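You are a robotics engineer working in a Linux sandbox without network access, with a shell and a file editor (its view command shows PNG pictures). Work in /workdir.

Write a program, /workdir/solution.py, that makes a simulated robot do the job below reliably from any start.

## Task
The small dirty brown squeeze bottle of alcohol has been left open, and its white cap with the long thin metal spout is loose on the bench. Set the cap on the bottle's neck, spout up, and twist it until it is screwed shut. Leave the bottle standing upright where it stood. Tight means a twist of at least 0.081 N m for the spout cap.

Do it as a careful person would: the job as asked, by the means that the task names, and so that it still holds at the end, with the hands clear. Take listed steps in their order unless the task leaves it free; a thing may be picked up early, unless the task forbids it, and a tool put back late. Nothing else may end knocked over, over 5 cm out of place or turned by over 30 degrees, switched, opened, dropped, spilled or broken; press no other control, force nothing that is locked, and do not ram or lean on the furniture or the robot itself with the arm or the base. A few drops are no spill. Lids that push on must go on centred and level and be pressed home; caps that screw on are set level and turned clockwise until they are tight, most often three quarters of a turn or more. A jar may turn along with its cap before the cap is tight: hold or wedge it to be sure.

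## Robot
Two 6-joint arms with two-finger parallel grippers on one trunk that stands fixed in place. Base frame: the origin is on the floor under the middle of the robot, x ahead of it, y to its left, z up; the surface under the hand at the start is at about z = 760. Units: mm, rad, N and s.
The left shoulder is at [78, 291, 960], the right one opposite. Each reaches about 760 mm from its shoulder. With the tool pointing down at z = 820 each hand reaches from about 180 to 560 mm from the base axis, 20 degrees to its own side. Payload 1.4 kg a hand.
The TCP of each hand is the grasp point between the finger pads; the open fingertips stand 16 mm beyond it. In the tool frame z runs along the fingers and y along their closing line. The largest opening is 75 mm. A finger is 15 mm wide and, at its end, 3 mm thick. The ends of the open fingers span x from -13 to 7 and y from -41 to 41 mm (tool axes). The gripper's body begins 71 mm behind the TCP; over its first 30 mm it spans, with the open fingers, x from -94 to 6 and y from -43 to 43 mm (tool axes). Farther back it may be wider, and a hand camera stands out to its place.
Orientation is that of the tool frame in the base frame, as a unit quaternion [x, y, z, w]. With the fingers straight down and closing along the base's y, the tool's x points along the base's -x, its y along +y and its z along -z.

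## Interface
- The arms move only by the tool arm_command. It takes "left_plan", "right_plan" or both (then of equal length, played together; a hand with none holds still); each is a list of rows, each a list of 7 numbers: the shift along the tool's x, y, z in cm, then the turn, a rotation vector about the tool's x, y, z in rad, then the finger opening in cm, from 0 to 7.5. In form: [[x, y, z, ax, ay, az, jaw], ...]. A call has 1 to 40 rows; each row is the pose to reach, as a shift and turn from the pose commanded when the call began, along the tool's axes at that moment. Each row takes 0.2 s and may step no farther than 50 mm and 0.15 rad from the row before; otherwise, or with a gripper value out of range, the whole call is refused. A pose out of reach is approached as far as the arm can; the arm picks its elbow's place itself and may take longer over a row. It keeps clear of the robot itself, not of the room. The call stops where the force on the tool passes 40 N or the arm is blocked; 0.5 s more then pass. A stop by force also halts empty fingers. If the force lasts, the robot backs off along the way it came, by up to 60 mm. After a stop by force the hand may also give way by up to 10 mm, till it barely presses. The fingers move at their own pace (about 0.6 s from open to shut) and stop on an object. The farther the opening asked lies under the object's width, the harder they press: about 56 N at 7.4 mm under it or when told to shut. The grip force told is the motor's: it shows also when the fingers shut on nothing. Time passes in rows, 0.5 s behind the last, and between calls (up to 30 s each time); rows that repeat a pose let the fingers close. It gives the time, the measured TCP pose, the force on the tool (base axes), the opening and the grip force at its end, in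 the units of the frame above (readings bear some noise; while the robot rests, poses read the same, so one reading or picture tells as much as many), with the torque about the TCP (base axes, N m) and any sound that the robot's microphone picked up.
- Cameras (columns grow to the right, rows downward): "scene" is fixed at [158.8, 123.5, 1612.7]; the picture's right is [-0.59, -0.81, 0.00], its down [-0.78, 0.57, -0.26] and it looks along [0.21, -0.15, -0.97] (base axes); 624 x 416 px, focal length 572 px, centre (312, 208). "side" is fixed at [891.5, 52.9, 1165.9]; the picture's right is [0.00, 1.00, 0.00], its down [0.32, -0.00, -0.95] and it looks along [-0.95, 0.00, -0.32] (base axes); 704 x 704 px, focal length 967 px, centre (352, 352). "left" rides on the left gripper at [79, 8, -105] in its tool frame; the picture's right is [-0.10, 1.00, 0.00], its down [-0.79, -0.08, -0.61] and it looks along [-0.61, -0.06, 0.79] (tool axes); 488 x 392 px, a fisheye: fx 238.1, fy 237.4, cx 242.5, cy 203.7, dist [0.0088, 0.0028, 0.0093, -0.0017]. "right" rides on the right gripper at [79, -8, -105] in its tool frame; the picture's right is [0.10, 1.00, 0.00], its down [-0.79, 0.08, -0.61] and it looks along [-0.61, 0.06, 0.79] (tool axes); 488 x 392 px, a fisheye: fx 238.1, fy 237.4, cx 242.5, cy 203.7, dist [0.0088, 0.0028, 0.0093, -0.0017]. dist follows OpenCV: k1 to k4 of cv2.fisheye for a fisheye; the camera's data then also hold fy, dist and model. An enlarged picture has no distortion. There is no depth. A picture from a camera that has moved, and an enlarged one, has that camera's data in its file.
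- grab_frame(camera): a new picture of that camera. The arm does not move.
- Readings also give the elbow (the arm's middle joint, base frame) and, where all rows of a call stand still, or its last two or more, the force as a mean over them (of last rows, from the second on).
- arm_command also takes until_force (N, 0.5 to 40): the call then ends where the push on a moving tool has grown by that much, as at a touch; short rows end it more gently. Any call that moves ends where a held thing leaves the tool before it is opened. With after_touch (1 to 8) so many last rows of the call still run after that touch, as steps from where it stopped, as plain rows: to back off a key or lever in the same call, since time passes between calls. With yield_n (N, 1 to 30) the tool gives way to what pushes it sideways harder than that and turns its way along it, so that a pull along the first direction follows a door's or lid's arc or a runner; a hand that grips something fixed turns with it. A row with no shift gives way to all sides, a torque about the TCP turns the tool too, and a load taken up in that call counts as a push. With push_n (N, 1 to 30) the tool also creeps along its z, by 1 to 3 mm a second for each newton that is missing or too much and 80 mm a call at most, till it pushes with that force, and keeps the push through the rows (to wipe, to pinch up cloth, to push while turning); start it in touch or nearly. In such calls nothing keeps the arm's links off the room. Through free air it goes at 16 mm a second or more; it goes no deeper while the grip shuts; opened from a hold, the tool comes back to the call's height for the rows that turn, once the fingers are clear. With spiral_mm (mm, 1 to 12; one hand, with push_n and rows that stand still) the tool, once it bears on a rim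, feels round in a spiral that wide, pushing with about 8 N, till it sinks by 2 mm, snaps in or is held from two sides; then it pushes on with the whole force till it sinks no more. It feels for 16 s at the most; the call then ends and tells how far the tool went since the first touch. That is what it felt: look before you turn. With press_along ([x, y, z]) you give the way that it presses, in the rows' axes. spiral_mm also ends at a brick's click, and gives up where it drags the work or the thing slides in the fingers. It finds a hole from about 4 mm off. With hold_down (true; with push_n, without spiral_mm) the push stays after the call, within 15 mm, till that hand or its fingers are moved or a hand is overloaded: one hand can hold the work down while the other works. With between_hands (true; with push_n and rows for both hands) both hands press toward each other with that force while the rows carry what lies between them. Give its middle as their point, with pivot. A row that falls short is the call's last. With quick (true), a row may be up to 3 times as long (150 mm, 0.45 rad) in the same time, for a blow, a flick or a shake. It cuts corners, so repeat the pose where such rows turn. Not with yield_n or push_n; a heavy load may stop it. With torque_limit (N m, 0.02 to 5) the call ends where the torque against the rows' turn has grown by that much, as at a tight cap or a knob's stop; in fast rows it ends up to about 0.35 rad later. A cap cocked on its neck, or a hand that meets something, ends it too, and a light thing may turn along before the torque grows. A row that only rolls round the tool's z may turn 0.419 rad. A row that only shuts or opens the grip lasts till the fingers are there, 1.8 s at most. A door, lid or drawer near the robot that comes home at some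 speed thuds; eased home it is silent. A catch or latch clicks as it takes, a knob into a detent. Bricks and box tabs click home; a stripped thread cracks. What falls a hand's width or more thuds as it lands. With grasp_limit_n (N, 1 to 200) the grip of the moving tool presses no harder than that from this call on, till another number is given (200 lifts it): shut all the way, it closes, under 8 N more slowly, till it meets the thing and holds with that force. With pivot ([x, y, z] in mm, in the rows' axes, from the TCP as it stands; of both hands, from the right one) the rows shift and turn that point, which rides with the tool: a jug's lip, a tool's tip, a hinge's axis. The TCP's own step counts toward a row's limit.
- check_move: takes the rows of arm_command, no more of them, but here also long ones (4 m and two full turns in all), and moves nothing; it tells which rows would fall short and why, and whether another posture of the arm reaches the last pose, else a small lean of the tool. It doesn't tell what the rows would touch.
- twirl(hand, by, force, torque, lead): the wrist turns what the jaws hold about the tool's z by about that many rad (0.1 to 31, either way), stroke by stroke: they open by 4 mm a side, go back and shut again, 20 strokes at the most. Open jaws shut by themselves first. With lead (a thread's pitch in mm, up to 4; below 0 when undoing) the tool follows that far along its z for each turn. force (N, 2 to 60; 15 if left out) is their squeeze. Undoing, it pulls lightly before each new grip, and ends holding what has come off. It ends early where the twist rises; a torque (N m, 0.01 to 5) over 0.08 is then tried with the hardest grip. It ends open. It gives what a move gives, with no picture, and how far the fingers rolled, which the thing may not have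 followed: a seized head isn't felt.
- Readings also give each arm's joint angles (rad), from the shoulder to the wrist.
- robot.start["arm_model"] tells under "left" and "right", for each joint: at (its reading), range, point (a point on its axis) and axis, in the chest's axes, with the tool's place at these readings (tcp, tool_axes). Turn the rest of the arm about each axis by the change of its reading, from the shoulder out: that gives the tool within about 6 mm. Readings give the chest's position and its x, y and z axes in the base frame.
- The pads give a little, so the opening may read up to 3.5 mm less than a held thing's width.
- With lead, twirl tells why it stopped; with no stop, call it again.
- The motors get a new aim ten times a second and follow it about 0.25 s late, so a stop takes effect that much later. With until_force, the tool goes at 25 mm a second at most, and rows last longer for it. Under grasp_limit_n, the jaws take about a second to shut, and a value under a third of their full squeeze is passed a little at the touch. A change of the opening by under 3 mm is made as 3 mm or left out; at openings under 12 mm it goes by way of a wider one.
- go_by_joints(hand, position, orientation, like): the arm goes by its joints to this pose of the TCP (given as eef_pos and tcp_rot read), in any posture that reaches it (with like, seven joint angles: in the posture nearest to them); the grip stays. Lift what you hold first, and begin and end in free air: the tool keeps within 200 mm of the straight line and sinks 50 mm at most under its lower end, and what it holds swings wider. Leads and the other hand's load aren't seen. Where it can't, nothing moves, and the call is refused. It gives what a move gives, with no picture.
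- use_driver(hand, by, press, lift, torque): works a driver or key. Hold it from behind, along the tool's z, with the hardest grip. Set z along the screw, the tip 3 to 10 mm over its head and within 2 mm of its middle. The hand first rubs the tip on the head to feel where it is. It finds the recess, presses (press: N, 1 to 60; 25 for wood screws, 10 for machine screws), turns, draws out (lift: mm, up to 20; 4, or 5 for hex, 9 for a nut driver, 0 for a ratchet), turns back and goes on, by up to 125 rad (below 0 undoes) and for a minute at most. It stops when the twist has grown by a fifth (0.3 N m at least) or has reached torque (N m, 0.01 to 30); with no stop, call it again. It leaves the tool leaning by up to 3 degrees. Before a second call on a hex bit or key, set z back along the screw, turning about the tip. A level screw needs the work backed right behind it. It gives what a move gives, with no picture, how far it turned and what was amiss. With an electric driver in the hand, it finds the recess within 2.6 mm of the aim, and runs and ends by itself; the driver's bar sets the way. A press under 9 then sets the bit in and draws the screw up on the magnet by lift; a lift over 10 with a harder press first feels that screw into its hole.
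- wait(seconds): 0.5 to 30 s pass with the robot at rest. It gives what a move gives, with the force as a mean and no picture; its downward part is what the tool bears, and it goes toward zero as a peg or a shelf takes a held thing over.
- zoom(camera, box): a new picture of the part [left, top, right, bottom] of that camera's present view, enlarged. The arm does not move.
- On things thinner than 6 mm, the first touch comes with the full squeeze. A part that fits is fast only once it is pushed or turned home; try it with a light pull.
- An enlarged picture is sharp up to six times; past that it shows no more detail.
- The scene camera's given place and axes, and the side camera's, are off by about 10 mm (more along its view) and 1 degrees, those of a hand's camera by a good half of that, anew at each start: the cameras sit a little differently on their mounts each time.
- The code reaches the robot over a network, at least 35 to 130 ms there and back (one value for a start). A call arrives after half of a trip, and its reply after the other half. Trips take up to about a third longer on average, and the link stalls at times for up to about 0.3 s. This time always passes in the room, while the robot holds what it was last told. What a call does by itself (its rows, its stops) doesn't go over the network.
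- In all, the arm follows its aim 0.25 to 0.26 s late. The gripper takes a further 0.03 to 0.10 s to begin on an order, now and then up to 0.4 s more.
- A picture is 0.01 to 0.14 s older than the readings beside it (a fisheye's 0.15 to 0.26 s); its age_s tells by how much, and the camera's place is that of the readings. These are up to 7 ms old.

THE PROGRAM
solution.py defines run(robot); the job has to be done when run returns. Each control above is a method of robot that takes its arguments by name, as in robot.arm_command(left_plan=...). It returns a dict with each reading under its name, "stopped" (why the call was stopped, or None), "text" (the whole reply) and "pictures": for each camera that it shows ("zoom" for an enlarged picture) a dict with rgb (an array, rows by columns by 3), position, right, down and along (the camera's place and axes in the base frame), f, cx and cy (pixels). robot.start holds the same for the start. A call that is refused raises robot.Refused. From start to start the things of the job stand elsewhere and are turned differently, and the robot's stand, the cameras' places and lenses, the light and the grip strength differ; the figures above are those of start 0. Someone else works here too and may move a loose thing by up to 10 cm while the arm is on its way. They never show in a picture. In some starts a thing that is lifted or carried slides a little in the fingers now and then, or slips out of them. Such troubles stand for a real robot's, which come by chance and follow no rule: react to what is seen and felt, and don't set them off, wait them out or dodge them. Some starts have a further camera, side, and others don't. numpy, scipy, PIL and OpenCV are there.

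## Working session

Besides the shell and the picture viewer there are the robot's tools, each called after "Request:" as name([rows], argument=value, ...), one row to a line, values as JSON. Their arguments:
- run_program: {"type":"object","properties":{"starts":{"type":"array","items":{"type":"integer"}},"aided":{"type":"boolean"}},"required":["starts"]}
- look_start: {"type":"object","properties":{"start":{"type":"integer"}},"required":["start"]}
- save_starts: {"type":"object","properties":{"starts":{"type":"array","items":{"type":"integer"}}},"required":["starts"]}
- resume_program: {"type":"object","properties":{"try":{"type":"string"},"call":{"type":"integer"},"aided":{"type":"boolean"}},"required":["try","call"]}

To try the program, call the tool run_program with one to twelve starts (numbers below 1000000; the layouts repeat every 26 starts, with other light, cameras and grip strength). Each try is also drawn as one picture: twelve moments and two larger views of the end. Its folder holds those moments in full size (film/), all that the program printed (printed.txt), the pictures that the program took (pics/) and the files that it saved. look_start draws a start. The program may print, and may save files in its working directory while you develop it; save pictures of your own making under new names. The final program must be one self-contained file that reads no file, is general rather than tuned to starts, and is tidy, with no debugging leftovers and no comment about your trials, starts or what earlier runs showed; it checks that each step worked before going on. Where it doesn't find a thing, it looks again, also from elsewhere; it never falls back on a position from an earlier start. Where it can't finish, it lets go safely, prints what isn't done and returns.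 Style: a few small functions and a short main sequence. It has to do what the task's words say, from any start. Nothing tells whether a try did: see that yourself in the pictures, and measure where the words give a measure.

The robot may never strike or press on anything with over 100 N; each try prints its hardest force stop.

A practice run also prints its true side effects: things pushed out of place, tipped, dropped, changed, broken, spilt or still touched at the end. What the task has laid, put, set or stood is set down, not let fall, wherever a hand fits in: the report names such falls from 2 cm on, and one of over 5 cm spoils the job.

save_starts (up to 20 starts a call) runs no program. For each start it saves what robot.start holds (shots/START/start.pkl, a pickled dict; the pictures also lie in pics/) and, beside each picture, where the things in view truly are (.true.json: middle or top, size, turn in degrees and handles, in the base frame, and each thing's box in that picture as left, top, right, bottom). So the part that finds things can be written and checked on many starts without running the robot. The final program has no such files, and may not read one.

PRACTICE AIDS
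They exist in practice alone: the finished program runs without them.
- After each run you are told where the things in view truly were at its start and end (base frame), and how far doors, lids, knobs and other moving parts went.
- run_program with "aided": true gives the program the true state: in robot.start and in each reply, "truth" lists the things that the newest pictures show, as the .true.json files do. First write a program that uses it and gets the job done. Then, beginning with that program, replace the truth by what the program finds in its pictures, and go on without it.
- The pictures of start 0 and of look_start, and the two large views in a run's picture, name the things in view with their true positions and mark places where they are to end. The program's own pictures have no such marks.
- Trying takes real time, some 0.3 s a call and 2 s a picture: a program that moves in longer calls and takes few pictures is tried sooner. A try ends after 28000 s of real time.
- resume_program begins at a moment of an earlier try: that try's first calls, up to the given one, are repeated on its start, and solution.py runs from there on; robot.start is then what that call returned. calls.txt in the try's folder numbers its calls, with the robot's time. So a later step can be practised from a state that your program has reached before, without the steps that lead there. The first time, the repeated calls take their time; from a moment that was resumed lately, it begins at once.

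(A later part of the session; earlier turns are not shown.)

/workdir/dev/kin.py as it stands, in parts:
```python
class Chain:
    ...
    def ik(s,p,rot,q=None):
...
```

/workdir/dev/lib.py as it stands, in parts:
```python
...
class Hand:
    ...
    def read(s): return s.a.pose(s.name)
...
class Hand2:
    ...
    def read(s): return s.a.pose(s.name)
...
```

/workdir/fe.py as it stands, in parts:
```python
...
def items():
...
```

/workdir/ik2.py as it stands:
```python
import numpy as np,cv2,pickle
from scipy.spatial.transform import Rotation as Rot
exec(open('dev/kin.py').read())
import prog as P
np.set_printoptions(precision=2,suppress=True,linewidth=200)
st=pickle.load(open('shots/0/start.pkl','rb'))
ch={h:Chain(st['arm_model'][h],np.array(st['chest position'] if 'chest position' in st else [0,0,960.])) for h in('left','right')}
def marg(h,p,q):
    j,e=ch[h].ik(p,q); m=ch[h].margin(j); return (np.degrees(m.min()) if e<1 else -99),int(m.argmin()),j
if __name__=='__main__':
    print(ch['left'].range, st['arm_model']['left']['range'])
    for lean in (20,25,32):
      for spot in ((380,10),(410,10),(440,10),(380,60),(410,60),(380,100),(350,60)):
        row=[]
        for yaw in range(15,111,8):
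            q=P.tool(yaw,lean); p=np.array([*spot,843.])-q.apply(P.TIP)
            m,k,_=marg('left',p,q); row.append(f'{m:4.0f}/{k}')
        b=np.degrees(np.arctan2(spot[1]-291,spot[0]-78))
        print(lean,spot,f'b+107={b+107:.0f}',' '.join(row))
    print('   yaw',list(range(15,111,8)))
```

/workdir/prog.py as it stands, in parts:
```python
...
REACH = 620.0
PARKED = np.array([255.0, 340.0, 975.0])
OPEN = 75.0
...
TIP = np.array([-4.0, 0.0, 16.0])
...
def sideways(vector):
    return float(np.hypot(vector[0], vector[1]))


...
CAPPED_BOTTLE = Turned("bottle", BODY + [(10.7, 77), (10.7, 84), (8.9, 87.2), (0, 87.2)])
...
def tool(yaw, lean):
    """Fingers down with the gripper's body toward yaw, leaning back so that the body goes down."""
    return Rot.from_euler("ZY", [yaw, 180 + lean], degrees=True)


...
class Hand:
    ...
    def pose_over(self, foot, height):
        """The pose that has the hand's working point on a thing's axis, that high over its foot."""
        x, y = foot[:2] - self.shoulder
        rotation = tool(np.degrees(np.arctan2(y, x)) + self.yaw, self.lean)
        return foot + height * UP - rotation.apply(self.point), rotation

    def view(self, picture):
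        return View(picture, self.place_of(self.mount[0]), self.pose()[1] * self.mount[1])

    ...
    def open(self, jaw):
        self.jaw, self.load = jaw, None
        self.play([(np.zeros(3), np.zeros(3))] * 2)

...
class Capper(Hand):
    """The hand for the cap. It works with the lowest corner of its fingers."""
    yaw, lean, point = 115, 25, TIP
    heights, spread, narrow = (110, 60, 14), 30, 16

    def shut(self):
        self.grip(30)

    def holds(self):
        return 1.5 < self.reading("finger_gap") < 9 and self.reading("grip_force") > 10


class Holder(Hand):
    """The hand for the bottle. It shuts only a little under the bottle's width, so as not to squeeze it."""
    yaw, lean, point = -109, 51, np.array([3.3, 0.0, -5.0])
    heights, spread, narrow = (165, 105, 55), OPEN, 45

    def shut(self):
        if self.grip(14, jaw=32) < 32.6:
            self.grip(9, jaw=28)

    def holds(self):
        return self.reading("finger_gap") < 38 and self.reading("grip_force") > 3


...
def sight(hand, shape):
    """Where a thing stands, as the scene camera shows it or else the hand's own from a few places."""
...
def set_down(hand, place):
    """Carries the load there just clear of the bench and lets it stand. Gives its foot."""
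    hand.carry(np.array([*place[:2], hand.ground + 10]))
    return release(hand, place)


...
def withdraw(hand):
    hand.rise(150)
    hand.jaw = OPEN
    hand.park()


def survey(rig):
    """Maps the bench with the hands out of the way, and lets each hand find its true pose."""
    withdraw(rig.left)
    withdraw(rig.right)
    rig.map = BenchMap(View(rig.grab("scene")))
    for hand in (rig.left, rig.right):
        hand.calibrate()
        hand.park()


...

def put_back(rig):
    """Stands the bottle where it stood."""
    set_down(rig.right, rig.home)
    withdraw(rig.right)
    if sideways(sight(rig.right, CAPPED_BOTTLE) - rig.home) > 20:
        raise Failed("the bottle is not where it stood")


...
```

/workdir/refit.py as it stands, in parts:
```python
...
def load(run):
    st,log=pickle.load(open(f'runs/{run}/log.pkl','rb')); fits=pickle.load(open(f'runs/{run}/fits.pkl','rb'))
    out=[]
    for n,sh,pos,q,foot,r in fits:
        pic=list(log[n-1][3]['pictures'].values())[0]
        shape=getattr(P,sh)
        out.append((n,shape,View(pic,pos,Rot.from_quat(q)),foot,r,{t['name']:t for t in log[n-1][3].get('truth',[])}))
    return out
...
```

```bash
cd /workdir && cat > ik6.py <<'E'
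from ik2 import *
import itertools,sys
UP=P.UP
def path(h,poses,dp,tw,q0):
    T=Rot.from_rotvec(np.radians(tw)); out=[]; q=q0
    for (p0,r0,_),(p1,r1,name) in zip(poses[:-1],poses[1:]):
        n=max(1,int(np.linalg.norm(p1-p0)/50)); J=[]
        for k in range(1,n+1):
            p=p0+(p1-p0)*k/n; r=Rot.from_rotvec((r1*r0.inv()).as_rotvec()*k/n)*r0
            j,e=ch[h].ik(p-dp,T.inv()*r,q)
            if e<1: q=j; J.append(j)
            else: J.append(j*0+[0,0,0,3,0,0])
        J=np.array(J); out.append((name,J[:,2].min(),np.degrees(1.536-J[:,3].max()),np.degrees(2.059-np.abs(J[:,5]).max())))
    return out
def right(home,spot,dp,tw,yawf,park):
    sh=np.array([78,-291.]); pt=[3.3,0,-5]
    def over(f,h,name):
        x,y=f[:2]-sh; d=np.linalg.norm(f[:2]-dp[:2]-sh)
        r=P.tool(np.degrees(np.arctan2(y,x))+yawf(d),51); return np.array([*f[:2],760.+h])-r.apply(pt),r,name
    pk=(np.array(park)*[1,-1,1],P.tool(-90,0),'park')
    return path('right',[pk,over(home,165,'go'),over(home,55,'home'),over(spot,55,'spot'),over(home,55,'back'),over(home,178,'rise'),pk],dp,tw,np.array([-.3,0,1.8,1.4,1.57,1.2]))
if __name__=='__main__':
  for nm,yawf in (('v9',lambda d:-109),('-113',lambda d:-113),('adapt',lambda d:np.interp(d,(440,550),(-109,-119)))):
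    print(nm)
    for home in ((519,-34),(464,-64),(510,-193),(404,-156)):
        for dp,tw in (((0,0,0),(0,0,0)),((-28,-15,-6),(1.4,-8.4,1.4)),((-20,1,-9),(-1,-2,-3)),((20,15,5),(0,4,3))):
            o=right(np.array(home,float),np.array([400+dp[0]/2,60+dp[1]/2]),np.array(dp,float),tw,yawf,P.PARKED)
            print(' ',home,dp[0],' '.join(f'{n} {a:.2f}|{b:3.0f}|{c:2.0f} ' for n,a,b,c in o))
E
python3 ik6.py
```

```text
v9
  (519, -34) 0 go 0.88| 14|25  home 0.98| 30|25  spot 1.12| 39|27  back 1.00| 37|25  rise 0.84| 18|25  park 1.17| 12|27 
  (519, -34) -28 go 0.00|-84|24  home 0.00|-84|118  spot 0.60| 17|24  back 0.00|-84|24  rise 0.00|-84|118  park 0.60| -0|24 
  (519, -34) -20 go 0.00|-84|33  home 0.00|-84|31  spot 0.71| 20|33  back 0.24|  8|31  rise 0.00|-84|118  park 0.77|  5|33 
  (519, -34) 20 go 1.29| 17|22  home 1.36| 47|22  spot 1.47| 57|23  back 1.37| 55|22  rise 1.27| 36|22  park 1.49| 15|25 
  (464, -64) 0 go 1.37| 14|29  home 1.44| 40|29  spot 1.26| 42|28  back 1.40| 46|28  rise 1.35| 28|29  park 1.53| 12|31 
  (464, -64) -28 go 0.99|  6|25  home 1.09| 24|25  spot 0.95| 26|26  back 1.08| 30|25  rise 0.96| 12|25  park 1.20|  5|27 
  (464, -64) -20 go 1.05| 10|35  home 1.14| 24|35  spot 0.98| 26|36  back 1.13| 31|35  rise 1.02| 13|35  park 1.27|  9|36 
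  (464, -64) 20 go 1.65| 17|26  home 1.71| 53|26  spot 1.51| 57|23  back 1.66| 61|24  rise 1.63| 41|26  park 1.77| 15|29 
  (510, -193) 0 go 1.42| 15|28  home 1.49| 42|28  spot 1.26| 42|28  back 1.41| 47|28  rise 1.40| 30|28  park 1.58| 12|33 
  (510, -193) -28 go 1.11|  7|22  home 1.20| 29|22  spot 0.95| 26|24  back 1.13| 31|22  rise 1.08| 17|22  park 1.29|  5|27 
  (510, -193) -20 go 1.12| 11|33  home 1.21| 27|33  spot 0.98| 26|34  back 1.16| 32|33  rise 1.09| 16|33  park 1.33|  9|37 
  (510, -193) 20 go 1.66| 19|27  home 1.72| 54|27  spot 1.51| 57|23  back 1.65| 62|23  rise 1.64| 42|27  park 1.79| 15|34 
  (404, -156) 0 go 1.85| 16|36  home 1.92| 47|36  spot 1.26| 42|28  back 1.54| 51|28  rise 1.83| 33|36  park 1.92| 12|40 
  (404, -156) -28 go 1.63|  8|30  home 1.70| 37|30  spot 0.95| 26|27  back 1.28| 36|27  rise 1.61| 24|30  park 1.69|  5|33 
  (404, -156) -20 go 1.64| 11|41  home 1.71| 35|41  spot 0.98| 26|36  back 1.31| 36|36  rise 1.62| 22|41  park 1.73|  9|44 
  (404, -156) 20 go 2.05| 19|36  home 2.11| 56|36  spot 1.51| 57|23  back 1.76| 65|24  rise 2.02| 42|36  park 2.09| 15|41 
-113
  (519, -34) 0 go 1.06| 14|19  home 1.14| 40|19  spot 1.27| 49|20  back 1.16| 47|19  rise 1.03| 28|19  park 1.28| 12|22 
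  (519, -34) -28 go 0.00|-84|19  home 0.56| 16|15  spot 0.87| 30|18  back 0.62| 25|15  rise 0.00|-84|15  park 0.82|  5|19 
  (519, -34) -20 go 0.51|  8|25  home 0.70| 20|25  spot 0.94| 32|27  back 0.74| 28|25  rise 0.40|  4|25  park 0.94|  9|28 
  (519, -34) 20 go 1.41| 17|16  home 1.48| 56|16  spot 1.58| 65|17  back 1.49| 64|16  rise 1.39| 44|16  park 1.58| 15|20 
  (464, -64) 0 go 1.49| 14|22  home 1.55| 48|22  spot 1.39| 51|22  back 1.52| 55|22  rise 1.46| 36|22  park 1.61| 12|26 
  (464, -64) -28 go 1.15|  6|18  home 1.23| 33|18  spot 1.13| 36|20  back 1.23| 39|18  rise 1.12| 21|18  park 1.30|  5|22 
  (464, -64) -20 go 1.20| 10|29  home 1.28| 33|29  spot 1.15| 36|29  back 1.27| 40|29  rise 1.17| 22|29  park 1.37|  9|32 
  (464, -64) 20 go 1.75| 17|20  home 1.81| 61|20  spot 1.62| 66|17  back 1.76| 69|18  rise 1.73| 49|20  park 1.85| 15|25 
  (510, -193) 0 go 1.54| 16|22  home 1.60| 50|22  spot 1.39| 51|22  back 1.53| 55|22  rise 1.51| 38|22  park 1.65| 12|29 
  (510, -193) -28 go 1.25|  7|16  home 1.33| 37|16  spot 1.13| 36|17  back 1.28| 41|16  rise 1.22| 25|16  park 1.37|  5|23 
  (510, -193) -20 go 1.26| 11|26  home 1.34| 36|26  spot 1.15| 36|28  back 1.30| 41|26  rise 1.23| 24|26  park 1.41|  9|33 
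  (510, -193) 20 go 1.76| 19|21  home 1.82| 62|21  spot 1.62| 66|17  back 1.75| 70|17  rise 1.74| 49|21  park 1.85| 15|29 
  (404, -156) 0 go 1.94| 16|30  home 2.00| 54|30  spot 1.39| 51|22  back 1.64| 59|22  rise 1.92| 40|30  park 1.97| 12|37 
  (404, -156) -28 go 1.72|  8|24  home 1.79| 43|24  spot 1.13| 36|20  back 1.41| 44|20  rise 1.70| 31|24  park 1.74|  5|30 
  (404, -156) -20 go 1.73| 12|35  home 1.80| 41|35  spot 1.15| 36|29  back 1.43| 45|29  rise 1.71| 29|35  park 1.78|  9|40 
  (404, -156) 20 go 2.12| 19|30  home 2.19| 63|30  spot 1.62| 66|17  back 1.85| 73|17  rise 2.10| 48|30  park 2.13| 15|38 
adapt
  (519, -34) 0 go 1.15| 14|15  home 1.23| 45|15  spot 1.31| 50|18  back 1.25| 51|15  rise 1.13| 34|15  park 1.34| 12|19 
  (519, -34) -28 go 0.79|  6| 6  home 0.91| 33| 6  spot 1.05| 38|11  back 0.95| 39| 6  rise 0.74| 20| 6  park 1.02|  5|12 
  (519, -34) -20 go 0.82| 11|18  home 0.93| 32|18  spot 1.06| 36|23  back 0.96| 37|18  rise 0.77| 19|18  park 1.08|  9|23 
  (519, -34) 20 go 1.42| 17|15  home 1.48| 56|15  spot 1.56| 62|18  back 1.49| 63|15  rise 1.40| 45|15  park 1.58| 15|20 
  (464, -64) 0 go 1.39| 14|28  home 1.46| 41|28  spot 1.37| 50|23  back 1.46| 49|25  rise 1.37| 30|28  park 1.55| 12|30 
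  (464, -64) -28 go 1.14|  6|19  home 1.22| 32|19  spot 1.15| 38|20  back 1.24| 40|19  rise 1.11| 20|19  park 1.29|  5|23 
  (464, -64) -20 go 1.14| 10|31  home 1.22| 29|31  spot 1.14| 36|30  back 1.24| 37|31  rise 1.11| 18|31  park 1.33|  9|34 
  (464, -64) 20 go 1.65| 17|26  home 1.71| 53|26  spot 1.57| 62|20  back 1.69| 62|23  rise 1.63| 41|26  park 1.77| 15|29 
  (510, -193) 0 go 1.43| 15|28  home 1.50| 42|28  spot 1.37| 50|23  back 1.49| 51|24  rise 1.41| 31|28  park 1.59| 12|33 
  (510, -193) -28 go 1.22|  7|17  home 1.30| 35|17  spot 1.15| 38|18  back 1.29| 41|17  rise 1.19| 23|17  park 1.35|  5|24 
  (510, -193) -20 go 1.19| 11|29  home 1.28| 32|29  spot 1.14| 36|30  back 1.28| 40|29  rise 1.16| 20|29  park 1.37|  9|35 
  (510, -193) 20 go 1.66| 19|27  home 1.72| 54|27  spot 1.57| 62|20  back 1.69| 62|21  rise 1.64| 42|27  park 1.79| 15|34 
  (404, -156) 0 go 1.85| 16|36  home 1.92| 47|36  spot 1.37| 50|23  back 1.60| 56|24  rise 1.83| 33|36  park 1.92| 12|40 
  (404, -156) -28 go 1.63|  8|30  home 1.70| 37|30  spot 1.15| 38|20  back 1.39| 43|21  rise 1.61| 24|30  park 1.69|  5|33 
  (404, -156) -20 go 1.64| 11|41  home 1.71| 35|41  spot 1.14| 36|30  back 1.40| 42|31  rise 1.62| 22|41  park 1.73|  9|44 
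  (404, -156) 20 go 2.05| 19|36  home 2.11| 56|36  spot 1.57| 62|20  back 1.80| 67|21  rise 2.02| 42|36  park 2.09| 15|41 
```

```bash
cd /workdir && cat > ik7.py <<'E'
from ik6 import *
def left(cap,spot,dp,tw,yawf,park):
    sh=np.array([78,291.])
    def over(f,h,name,turn=0):
        x,y=f[:2]-sh; d=np.linalg.norm(f[:2]-dp[:2]-sh)
        r=P.tool(np.degrees(np.arctan2(y,x))+yawf(d)+turn,25); return np.array([*f[:2],760.+h])-r.apply(P.TIP),r,name
    pk=(np.array(park),P.tool(90,0),'park')
    return path('left',[pk,over(cap,110,'go'),over(cap,14,'cap'),over(spot+[-10,100],26,'aside'),over(spot,87+44,'over'),over(spot,83,'rim'),over(spot,83,'twist',-30),over(spot,83,'back'),over(spot,165,'rise'),pk],dp,tw,np.array([.3,0,1.8,1.4,1.57,1.2]))
for nm,yawf in (('v9',lambda d:115),('adapt',lambda d:np.interp(d,(420,550),(115,125)))):
    print(nm)
    for cap in ((410,-40),(360,-40),(410,60),(460,-90)):
        for dp,tw in (((0,0,0),(0,0,0)),((-20,15,-6),(-3,-6,0)),((-20,20,-9),(-2,-5,2)),((20,-15,5),(3,5,0))):
            o=left(np.array(cap,float),np.array([cap[0]/2+205,60]),np.array(dp,float),tw,yawf,P.PARKED)
            print(' ',cap,dp[0],' '.join(f'{n} {a:.1f}|{b:3.0f}|{c:2.0f}' for n,a,b,c in o))
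E
python3 ik7.py; grep -l "out of reach" runs/05[5-9]*/trace.txt
```

```text
v9
  (410, -40) 0 go 1.3| 15|16 cap 1.4| 47|16 aside 1.7| 53|15 over 1.6| 34|18 rim 1.7| 44|18 twist 1.2| 19|50 back 1.7| 44|18 rise 1.5| 27|18 park 1.7| 12|21
  (410, -40) -20 go 0.8|  9|16 cap 1.0| 28|16 aside 1.3| 37|15 over 1.3| 20|16 rim 1.4| 29|16 twist 0.8| -0|48 back 1.4| 29|16 rise 1.2| 13|16 park 1.4|  7|19
  (410, -40) -20 go 0.8|  9|17 cap 1.0| 28|17 aside 1.3| 37|16 over 1.3| 20|18 rim 1.4| 29|18 twist 0.7| -1|50 back 1.4| 29|18 rise 1.2| 13|18 park 1.4|  7|20
  (410, -40) 20 go 1.6| 18|16 cap 1.7| 62|16 aside 1.9| 67|16 over 1.9| 46|19 rim 2.0| 56|19 twist 1.5| 32|51 back 2.0| 56|19 rise 1.8| 38|19 park 1.9| 15|23
  (360, -40) 0 go 1.5| 14|17 cap 1.6| 52|17 aside 1.8| 57|17 over 1.7| 36|19 rim 1.8| 46|19 twist 1.4| 22|51 back 1.8| 46|19 rise 1.6| 29|19 park 1.8| 12|22
  (360, -40) -20 go 1.1|  9|17 cap 1.3| 35|17 aside 1.5| 42|16 over 1.4| 23|17 rim 1.5| 32|17 twist 1.0|  6|49 back 1.5| 32|17 rise 1.3| 15|17 park 1.5|  7|20
  (360, -40) -20 go 1.1|  9|19 cap 1.3| 35|19 aside 1.5| 42|18 over 1.4| 23|19 rim 1.5| 32|19 twist 1.0|  5|51 back 1.5| 32|19 rise 1.3| 15|19 park 1.5|  7|21
  (360, -40) 20 go 1.8| 17|17 cap 1.9| 66|17 aside 2.1| 71|18 over 2.0| 46|20 rim 2.1| 57|20 twist 1.7| 34|52 back 2.1| 57|20 rise 1.9| 39|20 park 2.0| 15|24
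  (410, 60) 0 go 1.7| 16|18 cap 1.8| 56|18 aside 2.0| 59|18 over 1.6| 34|18 rim 1.7| 44|18 twist 1.2| 19|50 back 1.7| 44|18 rise 1.5| 27|18 park 1.7| 12|21
  (410, 60) -20 go 1.4| 10|16 cap 1.5| 41|16 aside 1.7| 46|16 over 1.3| 20|16 rim 1.4| 29|16 twist 0.8| -0|48 back 1.4| 29|16 rise 1.2| 13|16 park 1.4|  7|19
  (410, 60) -20 go 1.4| 10|18 cap 1.5| 41|18 aside 1.7| 46|18 over 1.3| 20|18 rim 1.4| 29|18 twist 0.7| -1|50 back 1.4| 29|18 rise 1.2| 13|18 park 1.4|  7|20
  (410, 60) 20 go 1.9| 19|19 cap 2.0| 69|19 aside 2.2| 71|21 over 1.9| 46|19 rim 2.0| 56|19 twist 1.5| 32|51 back 2.0| 56|19 rise 1.8| 38|19 park 1.9| 15|23
  (460, -90) 0 go 0.5| 11|14 cap 0.8| 30|14 aside 1.2| 42|13 over 1.5| 32|17 rim 1.6| 42|17 twist 1.1| 15|49 back 1.6| 42|17 rise 1.4| 25|17 park 1.6| 12|20
  (460, -90) -20 go 0.0|-84|15 cap 0.0|-84|118 aside 0.7| 19|12 over 1.2| 17|15 rim 1.3| 26|15 twist 0.0|-84|118 back 1.3| 26|15 rise 1.1| 10|15 park 1.3|  7|18
  (460, -90) -20 go 0.0|-84|17 cap 0.0|-84|118 aside 0.6| 18|14 over 1.2| 17|17 rim 1.3| 26|17 twist 0.0|-84|118 back 1.3| 26|17 rise 1.0| 10|17 park 1.3|  7|19
  (460, -90) 20 go 1.1| 18|14 cap 1.3| 50|14 aside 1.6| 58|14 over 1.8| 44|18 rim 1.9| 54|18 twist 1.4| 29|51 back 1.9| 54|18 rise 1.7| 37|18 park 1.9| 15|22
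adapt
  (410, -40) 0 go 1.4| 15|11 cap 1.5| 51|11 aside 1.7| 56|12 over 1.6| 34|18 rim 1.7| 44|18 twist 1.2| 19|50 back 1.7| 44|18 rise 1.5| 27|18 park 1.7| 12|21
  (410, -40) -20 go 1.0|  9| 9 cap 1.2| 34| 9 aside 1.4| 41|10 over 1.3| 21|15 rim 1.4| 30|15 twist 0.8|  1|48 back 1.4| 30|15 rise 1.2| 14|15 park 1.4|  7|18
  (410, -40) -20 go 1.0|  9|11 cap 1.1| 34|11 aside 1.4| 41|11 over 1.3| 21|17 rim 1.4| 30|17 twist 0.8|  0|49 back 1.4| 30|17 rise 1.2| 14|17 park 1.4|  7|19
  (410, -40) 20 go 1.6| 18|14 cap 1.7| 64|14 aside 1.9| 68|15 over 1.9| 46|19 rim 2.0| 56|19 twist 1.5| 32|51 back 2.0| 56|19 rise 1.8| 38|19 park 1.9| 15|23
  (360, -40) 0 go 1.5| 14|16 cap 1.7| 53|16 aside 1.8| 58|16 over 1.7| 36|19 rim 1.8| 46|19 twist 1.4| 22|51 back 1.8| 46|19 rise 1.6| 29|19 park 1.8| 12|22
  (360, -40) -20 go 1.2|  9|14 cap 1.4| 38|14 aside 1.6| 44|14 over 1.4| 23|17 rim 1.5| 32|17 twist 1.0|  6|49 back 1.5| 32|17 rise 1.3| 15|17 park 1.5|  7|20
  (360, -40) -20 go 1.2|  9|15 cap 1.3| 38|15 aside 1.6| 44|15 over 1.4| 23|19 rim 1.5| 32|19 twist 1.0|  5|51 back 1.5| 32|19 rise 1.3| 15|19 park 1.5|  7|21
  (360, -40) 20 go 1.8| 17|17 cap 1.9| 66|17 aside 2.1| 71|18 over 2.0| 46|20 rim 2.1| 57|20 twist 1.7| 34|52 back 2.1| 57|20 rise 1.9| 39|20 park 2.0| 15|24
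  (410, 60) 0 go 1.7| 16|18 cap 1.8| 56|18 aside 2.0| 59|18 over 1.6| 34|18 rim 1.7| 44|18 twist 1.2| 19|50 back 1.7| 44|18 rise 1.5| 27|18 park 1.7| 12|21
  (410, 60) -20 go 1.4| 10|15 cap 1.5| 42|15 aside 1.7| 46|16 over 1.3| 21|15 rim 1.4| 30|15 twist 0.8|  1|48 back 1.4| 30|15 rise 1.2| 14|15 park 1.4|  7|18
  (410, 60) -20 go 1.4| 10|17 cap 1.5| 42|17 aside 1.7| 46|17 over 1.3| 21|17 rim 1.4| 30|17 twist 0.8|  0|49 back 1.4| 30|17 rise 1.2| 14|17 park 1.4|  7|19
  (410, 60) 20 go 1.9| 19|19 cap 2.0| 69|19 aside 2.2| 71|21 over 1.9| 46|19 rim 2.0| 56|19 twist 1.5| 32|51 back 2.0| 56|19 rise 1.8| 38|19 park 1.9| 15|23
  (460, -90) 0 go 0.9| 15| 3 cap 1.1| 42| 3 aside 1.4| 50| 5 over 1.5| 33|16 rim 1.6| 42|16 twist 1.1| 15|49 back 1.6| 42|16 rise 1.4| 26|16 park 1.6| 12|19
  (460, -90) -20 go 0.0|-84| 4 cap 0.0|-84|118 aside 0.9| 30| 3 over 1.2| 19|13 rim 1.3| 28|13 twist 0.5| -7|45 back 1.3| 28|13 rise 1.1| 12|13 park 1.3|  7|16
  (460, -90) -20 go 0.0|-84| 6 cap 0.0|-84|118 aside 0.9| 30| 5 over 1.2| 19|14 rim 1.3| 29|14 twist 0.4| -9|47 back 1.3| 29|14 rise 1.1| 12|14 park 1.3|  7|17
  (460, -90) 20 go 1.3| 18| 6 cap 1.4| 58| 6 aside 1.6| 64| 7 over 1.8| 44|18 rim 1.9| 54|18 twist 1.4| 29|51 back 1.9| 54|18 rise 1.7| 37|18 park 1.9| 15|22
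runs/057_start29/trace.txt
runs/058_start55/trace.txt
runs/058_start81/trace.txt
```

```bash
cd /workdir && for d in 057_start29 058_start55 058_start81; do echo $d; grep -B2 "out of reach" runs/$d/trace.txt | cut -c1-200; done; python3 - <<'E'
import pickle,numpy as np
np.set_printoptions(precision=1,suppress=True,linewidth=200)
E=pickle.load(open('errs.pkl','rb'))
for s,v in sorted(E.items(),key=lambda x:x[0]%26): print(s%26,s,'R',v[0][0],v[1][0],v[1][1],'L',v[2][0],v[2][1])
E
```

```text
057_start29
[298] look r True dp [-4.6 -4.9  0.3] dq [-0.7 -8.8  1.6]
[311] lower r n=13 e=[ 0.9  1.  11.7] F=[4.1 1.3 3.3] | cap 459,-60,844 y131 t3 bot 463,-59,760 y157 t3 s1.3
[316]    ! ['right hand out of reach, approached as far as the arm can: row 12 (row 12: joint 4 at its end (1 is at the shoulder); short by 20.'] | cap 465,-66,844 y138 t0 bot 465,-66,760 y164 t0 s-0.
058_start55
[283] look r True dp [ 6.4 20.8 -3.1] dq [-0.9 -9.   3.4]
[296] lower r n=13 e=[0.6 1.4 8.4] F=[4.7 1.1 2. ] | cap 461,-67,844 y136 t1 bot 462,-66,760 y161 t1 s1.9
[300]    ! ['right hand out of reach, approached as far as the arm can: row 12 (row 12: joint 4 at its end (1 is at the shoulder); short by 31.'] | cap 464,-69,844 y139 t0 bot 464,-69,760 y165 t0 s-0.
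058_start81
[273] look r True dp [-15.6  28.3  -7.5] dq [-0.  -9.   2.4]
[286] lower r n=13 e=[-0.5 -0.1 -1.1] F=[-1.6  0.4  1.9] | cap 457,-60,845 y137 t3 bot 459,-62,760 y159 t3 s1.2
[290]    ! ['right hand out of reach, approached as far as the arm can: row 10 (row 10: joint 4 at its end (1 is at the shoulder); short by 20.'] | cap 460,-65,844 y146 t0 bot 460,-65,760 y168 t0 s-0.
3 29 R [ 4.7 10.3 -2. ] [-2.8 -3.1 -2.5] [ 1.6 -8.8  1.2] L [16.7 -0.7 -5.3] [1.1 5.  1.8]
3 55 R [17.8 31.1 -3.7] [ 4.3 19.7 -4.6] [ 1.5 -9.1  2.9] L [26.  21.6 -5.9] [1.5 3.9 2.3]
3 81 R [ 2.7 39.1 -7.6] [-15.6  23.8  -8.6] [ 2.5 -8.5  2. ] L [  8.4  26.8 -10.7] [1.  4.5 1.8]
3 2083 R [-14.8   2.5  -2.6] [-27.7 -15.3  -6.7] [ 1.4 -8.4  1.4] L [ -3.4 -11.1  -6.9] [1.3 4.9 1.1]
4 2084 R [-10.8  17.6  -8.8] [-15.9   1.4  -9.5] [-0.8 -2.2 -2.7] L [-7.7  4.1 -5.9] [ 0.2 -0.5 -2.2]
7 33 R [-14.   -3.5  -1.8] [-10.4  -8.    0.1] [0.3 2.7 0.2] L [-17.1   3.3  -4.1] [ 1.5  0.1 -1.5]
7 7 R [10.7 -3.4 -1.2] [14.2 -8.1  0.2] [ 1.   3.  -0.5] L [ 7.1  3.6 -4.2] [ 0.8 -0.7 -1.6]
8 60 R [3.6 5.9 6.9] [ 5.9 -1.1  8.5] [ 3.8 -4.   2. ] L [6.  0.1 6.7] [ 0.  -2.6 -1.3]
9 1049 R [  2.6 -26.2   1.4] [  3.  -29.7  -0.9] [-0.1 -1.7  1.2] L [  4.4 -18.9  -4.7] [ 2.   2.  -1.1]
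9 61 R [-8.8  4.2 -1.3] [-12.1   3.   -2.6] [-0.1 -1.3  1.3] L [-7.5 13.3 -7.3] [ 2.2  3.1 -0.2]
9 9 R [ -4.4 -11.6  -0.9] [ -6.8 -14.6  -2.3] [ 0.  -1.7  1. ] L [-3.6 -4.6 -8. ] [ 2.1  2.  -0.4]
11 63 R [1.6 0.6 0. ] [ 2.9  0.6 -3.1] [-1.7  2.1  0.1] L [0.5 9.8 3.1] [-0.4  0.9  1.8]
12 38 R [ 3.7 -1.2  1.2] [ 2.3 -0.7 -2.5] [-0.  -2.8  1.1] L [4.3 3.  2.2] [ 0.2 -0.3  2.3]
13 39 R [-0.9 -9.8  0.5] [  1.4 -17.5   0.4] [ 0.8 -3.7  0.9] L [  5.2 -11.1   0.7] [0.1 1.2 2.1]
14 92 R [-11.  -14.2  -2.3] [-17.1 -11.6  -8.8] [-1.9 -0.8  2.6] L [-17.9  -8.2  -6. ] [ 2.6 -0.4 -0.7]
16 94 R [  0.4 -19.1   0.5] [  4.4 -18.5  -1.2] [-1.3  4.  -0.6] L [-3.2 -8.9  3.9] [-1.9 -1.5  1. ]
18 18 R [  2.2 -10.5  -4.2] [-3.4 -8.4 -7.9] [-0.5 -4.3  3.5] L [-0.5 -7.7  2.1] [-0.9 -0.9  2.2]
20 46 R [-4.3  1.8  1.1] [-2.9  1.9 -1.8] [ 0.1 -0.8  1.1] L [-3.9 10.9 -5.4] [ 3.2  1.8 -2.7]
21 99 R [ 12.2 -21.   -2.9] [ 15.3 -27.   -2.7] [-1.1  1.5 -2. ] L [  8.  -17.3  -1.4] [-0.5 -2.3 -2.3]
23 555019 R [  2.1 -13.4  -2.6] [  1.2 -14.5  -1.2] [1.  0.4 2.4] L [-6.5 -8.6 -0.6] [ 0.4 -4.8  1.1]
23 49 R [13.1 -2.7  2.6] [17.2 -2.5  3.1] [0.7 0.2 1.1] L [9.7 2.  4.7] [ 0.3 -4.5  0.9]
24 24 R [ 8.2 25.7 -6.9] [ 3.7 17.2 -3.7] [ 0.1 -1.5  1. ] L [ 5.  24.6 -4.1] [-0.9  0.6  2.4]
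25 1065 R [ 14.8 -10.4   9. ] [27.5 -7.3 -0.6] [-2.6  2.4  0.4] L [20.4  5.2  4.4] [ 1.6  0.5 -1.4]
```

```bash
cd /workdir && python3 - <<'E'
import pickle,numpy as np
np.set_printoptions(precision=2,suppress=True,linewidth=220)
for d,i in (('058_start55',299),('058_start81',289),('061_start2083',286),('061_start2084',314),('061_start2084',67)):
    st,log=pickle.load(open(f'runs/{d}/log.pkl','rb'))
    n,t,k,r,_=log[i]
    print(d,len(k['right_plan']),np.array(k['right_plan'][-1]))
    print(log[i-1][3]['right_eef_pos'],log[i-1][3]['right_joint angles'],log[i-1][3]['clock'],r['clock'])
    print([l for l in r['text'].split('\n') if not l.startswith(('left','chest'))])
E
```

```text
058_start55 13 [-12.11 -30.17 -20.43  -0.12  -0.86   0.18   7.5 ]
[494.1, -70.1, 927.5] [0.159, 0.986, 0.0, 0.977, 1.353, 0.665, 1.58] 419.0 422.1
['clock: 422.1', 'right_eef_pos: [285.5, -307.0, 1002.5]', 'right_tcp_rot: [0.718, 0.689, 0.009, -0.097]', 'right_contact_force: [1.3, 0.1, 0.9]', 'right_torque: [-0.02, -0.05, -0.04]', 'right_finger_gap: 74.6', 'right_grip_force: 0.2', 'right_joint angles: [-0.3, -0.019, 0.0, 1.798, 1.527, 1.463, 1.302]', 'right_elbow: [73.9, -304.1, 1224.0]', 'right hand out of reach, approached as far as the arm can: row 12 (row 12: joint 4 at its end (1 is at the shoulder); short by 31.0 mm and 0.07 rad)', "right joints allow a turn about the tool's z of: [0.175, -3.142]"]
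058_start81 13 [-12.13 -29.24 -20.69  -0.11  -0.85   0.24   7.5 ]
[493.7, -66.5, 936.1] [0.171, 1.052, 0.0, 0.81, 1.494, 0.689, 1.499] 400.8 403.4
['clock: 403.4', 'right_eef_pos: [329.8, -275.4, 990.4]', 'right_tcp_rot: [0.697, 0.699, 0.028, -0.156]', 'right_contact_force: [0.9, -0.5, -2.0]', 'right_torque: [0.11, -0.02, 0.02]', 'right_finger_gap: 75.0', 'right_grip_force: 0.2', 'right_joint angles: [-0.199, 0.192, 0.0, 1.66, 1.525, 1.354, 1.342]', 'right_elbow: [129.0, -314.0, 1219.1]', 'right hand out of reach, approached as far as the arm can: row 10 (row 10: joint 4 at its end (1 is at the shoulder); short by 20.0 mm and 0.052 rad)', "right joints allow a turn about the tool's z of: [0.524, -0.873]"]
061_start2083 15 [-13.75 -32.65 -26.6   -0.19  -0.89   0.48   7.5 ]
[433.1, 89.0, 932.9] [0.503, 1.26, 0.0, 0.443, 1.51, 0.623, 1.618] 373.6 377.1
['clock: 377.1', 'right_eef_pos: [318.9, -217.1, 987.4]', 'right_tcp_rot: [0.675, 0.724, 0.004, -0.14]', 'right_contact_force: [-3.8, 0.1, -3.5]', 'right_torque: [0.05, -0.11, 0.0]', 'right_finger_gap: 75.0', 'right_grip_force: 0.1', 'right_joint angles: [0.024, 0.14, 0.0, 1.714, 1.485, 1.37, 1.504]', 'right_elbow: [117.0, -298.8, 1221.0]', 'right hand out of reach, approached as far as the arm can: row 12 (row 12: joint 4 at its end (1 is at the shoulder); short by 21.0 mm and 0.052 rad)', "right joints allow a turn about the tool's z of: [0.524, -3.84]", 'stops so far: 1', 'stopped in row 13 (right hand): the arm was blocked; the commanded pose is now the measured one']
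061_start2084 14 [-12.71 -29.85 -22.42  -0.08  -0.9    0.17   7.5 ]
[526.2, -36.7, 943.3] [0.211, 1.243, 0.0, 0.422, 1.529, 0.641, 1.545] 410.5 414.5
['clock: 414.5', 'right_eef_pos: [293.3, -349.7, 976.9]', 'right_tcp_rot: [0.689, 0.724, -0.008, -0.036]', 'right_contact_force: [-2.7, 0.9, -3.5]', 'right_torque: [-0.02, -0.05, 0.0]', 'right_finger_gap: 74.8', 'right_grip_force: 0.0', 'right_joint angles: [-0.386, -0.005, 0.0, 1.852, 1.367, 1.56, 1.134]', 'right_elbow: [77.1, -307.0, 1224.0]', "right joints allow a turn about the tool's z of: [0.873, -3.491]", 'stops so far: 2', 'stopped in row 14 (right hand): the arm was blocked; the commanded pose is now the measured one']
061_start2084 14 [-11.72 -31.26 -23.32  -0.05  -0.89   0.21   7.5 ]
[523.7, -28.3, 926.5] [0.23, 1.321, 0.0, 0.326, 1.562, 0.654, 1.532] 83.8 87.7
['clock: 87.7', 'right_eef_pos: [287.0, -351.4, 974.2]', 'right_tcp_rot: [0.689, 0.723, -0.027, -0.039]', 'right_contact_force: [-3.3, 2.0, -3.7]', 'right_torque: [-0.04, -0.05, -0.04]', 'right_finger_gap: 75.1', 'right_grip_force: 0.0', 'right_joint angles: [-0.38, -0.007, 0.0, 1.862, 1.379, 1.592, 1.145]', 'right_elbow: [77.0, -307.0, 1223.9]', "right joints allow a turn about the tool's z of: [0.873, -3.491]", 'stops so far: 1', 'stopped in row 14 (right hand): the arm was blocked; the commanded pose is now the measured one']
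```

```bash
cd /workdir && python3 - <<'E'
s=open('prog.py').read()
def rep(a,b):
    global s
    assert s.count(a)==1,(a,s.count(a)); s=s.replace(a,b)
rep('PARKED = np.array([255.0, 340.0, 975.0])','PARKED = np.array([255.0, 340.0, 945.0])')
rep('''        """The pose that has the hand's working point on a thing's axis, that high over its foot."""
        x, y = foot[:2] - self.shoulder
        rotation = tool(np.degrees(np.arctan2(y, x)) + self.yaw, self.lean)
''','''        """The pose that has the hand's working point on a thing's axis, that high over its foot.

        The fingers point more outward at a long reach, so that the arm need not stretch."""
        x, y = way = foot[:2] - self.shoulder
        yaw = np.interp(sideways(way - self.offset[:2]), (420, 550), self.yaws)
        rotation = tool(np.degrees(np.arctan2(y, x)) + yaw, self.lean)
''')
rep('yaw, lean, point = 115, 25, TIP','yaws, lean, point = (115, 119), 25, TIP')
rep('yaw, lean, point = -109, 51,','yaws, lean, point = (-110, -119), 51,')
rep('''def put_back(rig):
    """Stands the bottle where it stood."""
    set_down(rig.right, rig.home)
    withdraw(rig.right)
    if sideways(sight(rig.right, CAPPED_BOTTLE) - rig.home) > 20:
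''','''def is_back(rig):
    return sideways(sight(rig.right, CAPPED_BOTTLE) - rig.home) < 20


def put_back(rig):
    """Stands the bottle where it stood."""
    set_down(rig.right, rig.home)
    withdraw(rig.right)
    if not is_back(rig):
''')
rep('''    survey(rig)
    if not rig.capped:
''','''    survey(rig)
    if rig.tight and is_back(rig):
        return
    if not rig.capped:
''')
open('prog.py','w').write(s)
E
grep -n "\.yaw\b" prog.py; sed -n 318,362p prog.py; cat prog.py dev/wrap.py > solution.py
```

```text
    def zoom(self, place, half):
        pixel = self.view(self.rig.robot.start["pictures"][self.name]).project(place)
        return self.rig.zoom(self.name, pixel, half)

    def calibrate(self):
        """Finds where the camera sits on the hand, from how it sees the open fingertips."""
        best = 0.0
        for lookout in LOOKOUTS:
            self.go_to_lookout(lookout)
            view = View(self.zoom(self.place_of(Fingertips.top), 95), *self.given_mount)
            shift, score = fit(view, Fingertips(), np.zeros(3), 14, depth=22)
            if score > best:
                best, self.mount = score, (self.given_mount[0] - shift, self.given_mount[1])
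            if best > 0.66:
                break
        if best < 0.5 or self.look() is None:
            raise Failed(f"the {self.name} camera does not make out its fingertips and the bench")

    def look(self):
        """Puts the pose right by the grain that the hand's camera sees; gives that view, or None."""
        view = self.rig.map.locate(self.view(self.rig.grab(self.name)))
        if view is not None:
            rotation = view.rotation * self.mount[1].inv()
            self.offset = view.position - rotation.apply(self.mount[0]) - self.reading("eef_pos")
            self.twist = rotation * Rot.from_quat(self.reading("tcp_rot")).inv()
        return view

    def measure(self, shape, foot, reach=6, depth=8):
        """The foot of a shape that should be about there, from a close picture."""
        view = self.view(self.zoom(foot + 0.7 * shape.top, 55 if shape.name == "cap" else 80))
        fits = [fit(view, shape, foot, wide, depth) for wide in (reach, reach / 2)]
        foot, score = max(fits, key=lambda found: found[1])
        if score < 0.35:
            raise Failed(f"the {shape.name} is not where it was expected")
        return foot

    def play(self, rows, **options):
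        """Runs rows of (shift, turn) in base axes; gives the reason for a harmless stop, if any."""
        to_tool = self.pose()[1].inv()
        plan = [[*map(float, to_tool.apply(shift) / 10), *map(float, to_tool.apply(turn)), self.jaw / 10]
                for shift, turn in rows]
        self.rig.readings = self.rig.robot.arm_command(**{f"{self.name}_plan": plan}, **options)
        stopped = self.rig.readings["stopped"] or ""
        if stopped and "torque" not in stopped and "held thing" not in stopped:
            raise Failed(f"the {self.name} hand was stopped: {stopped}")
```

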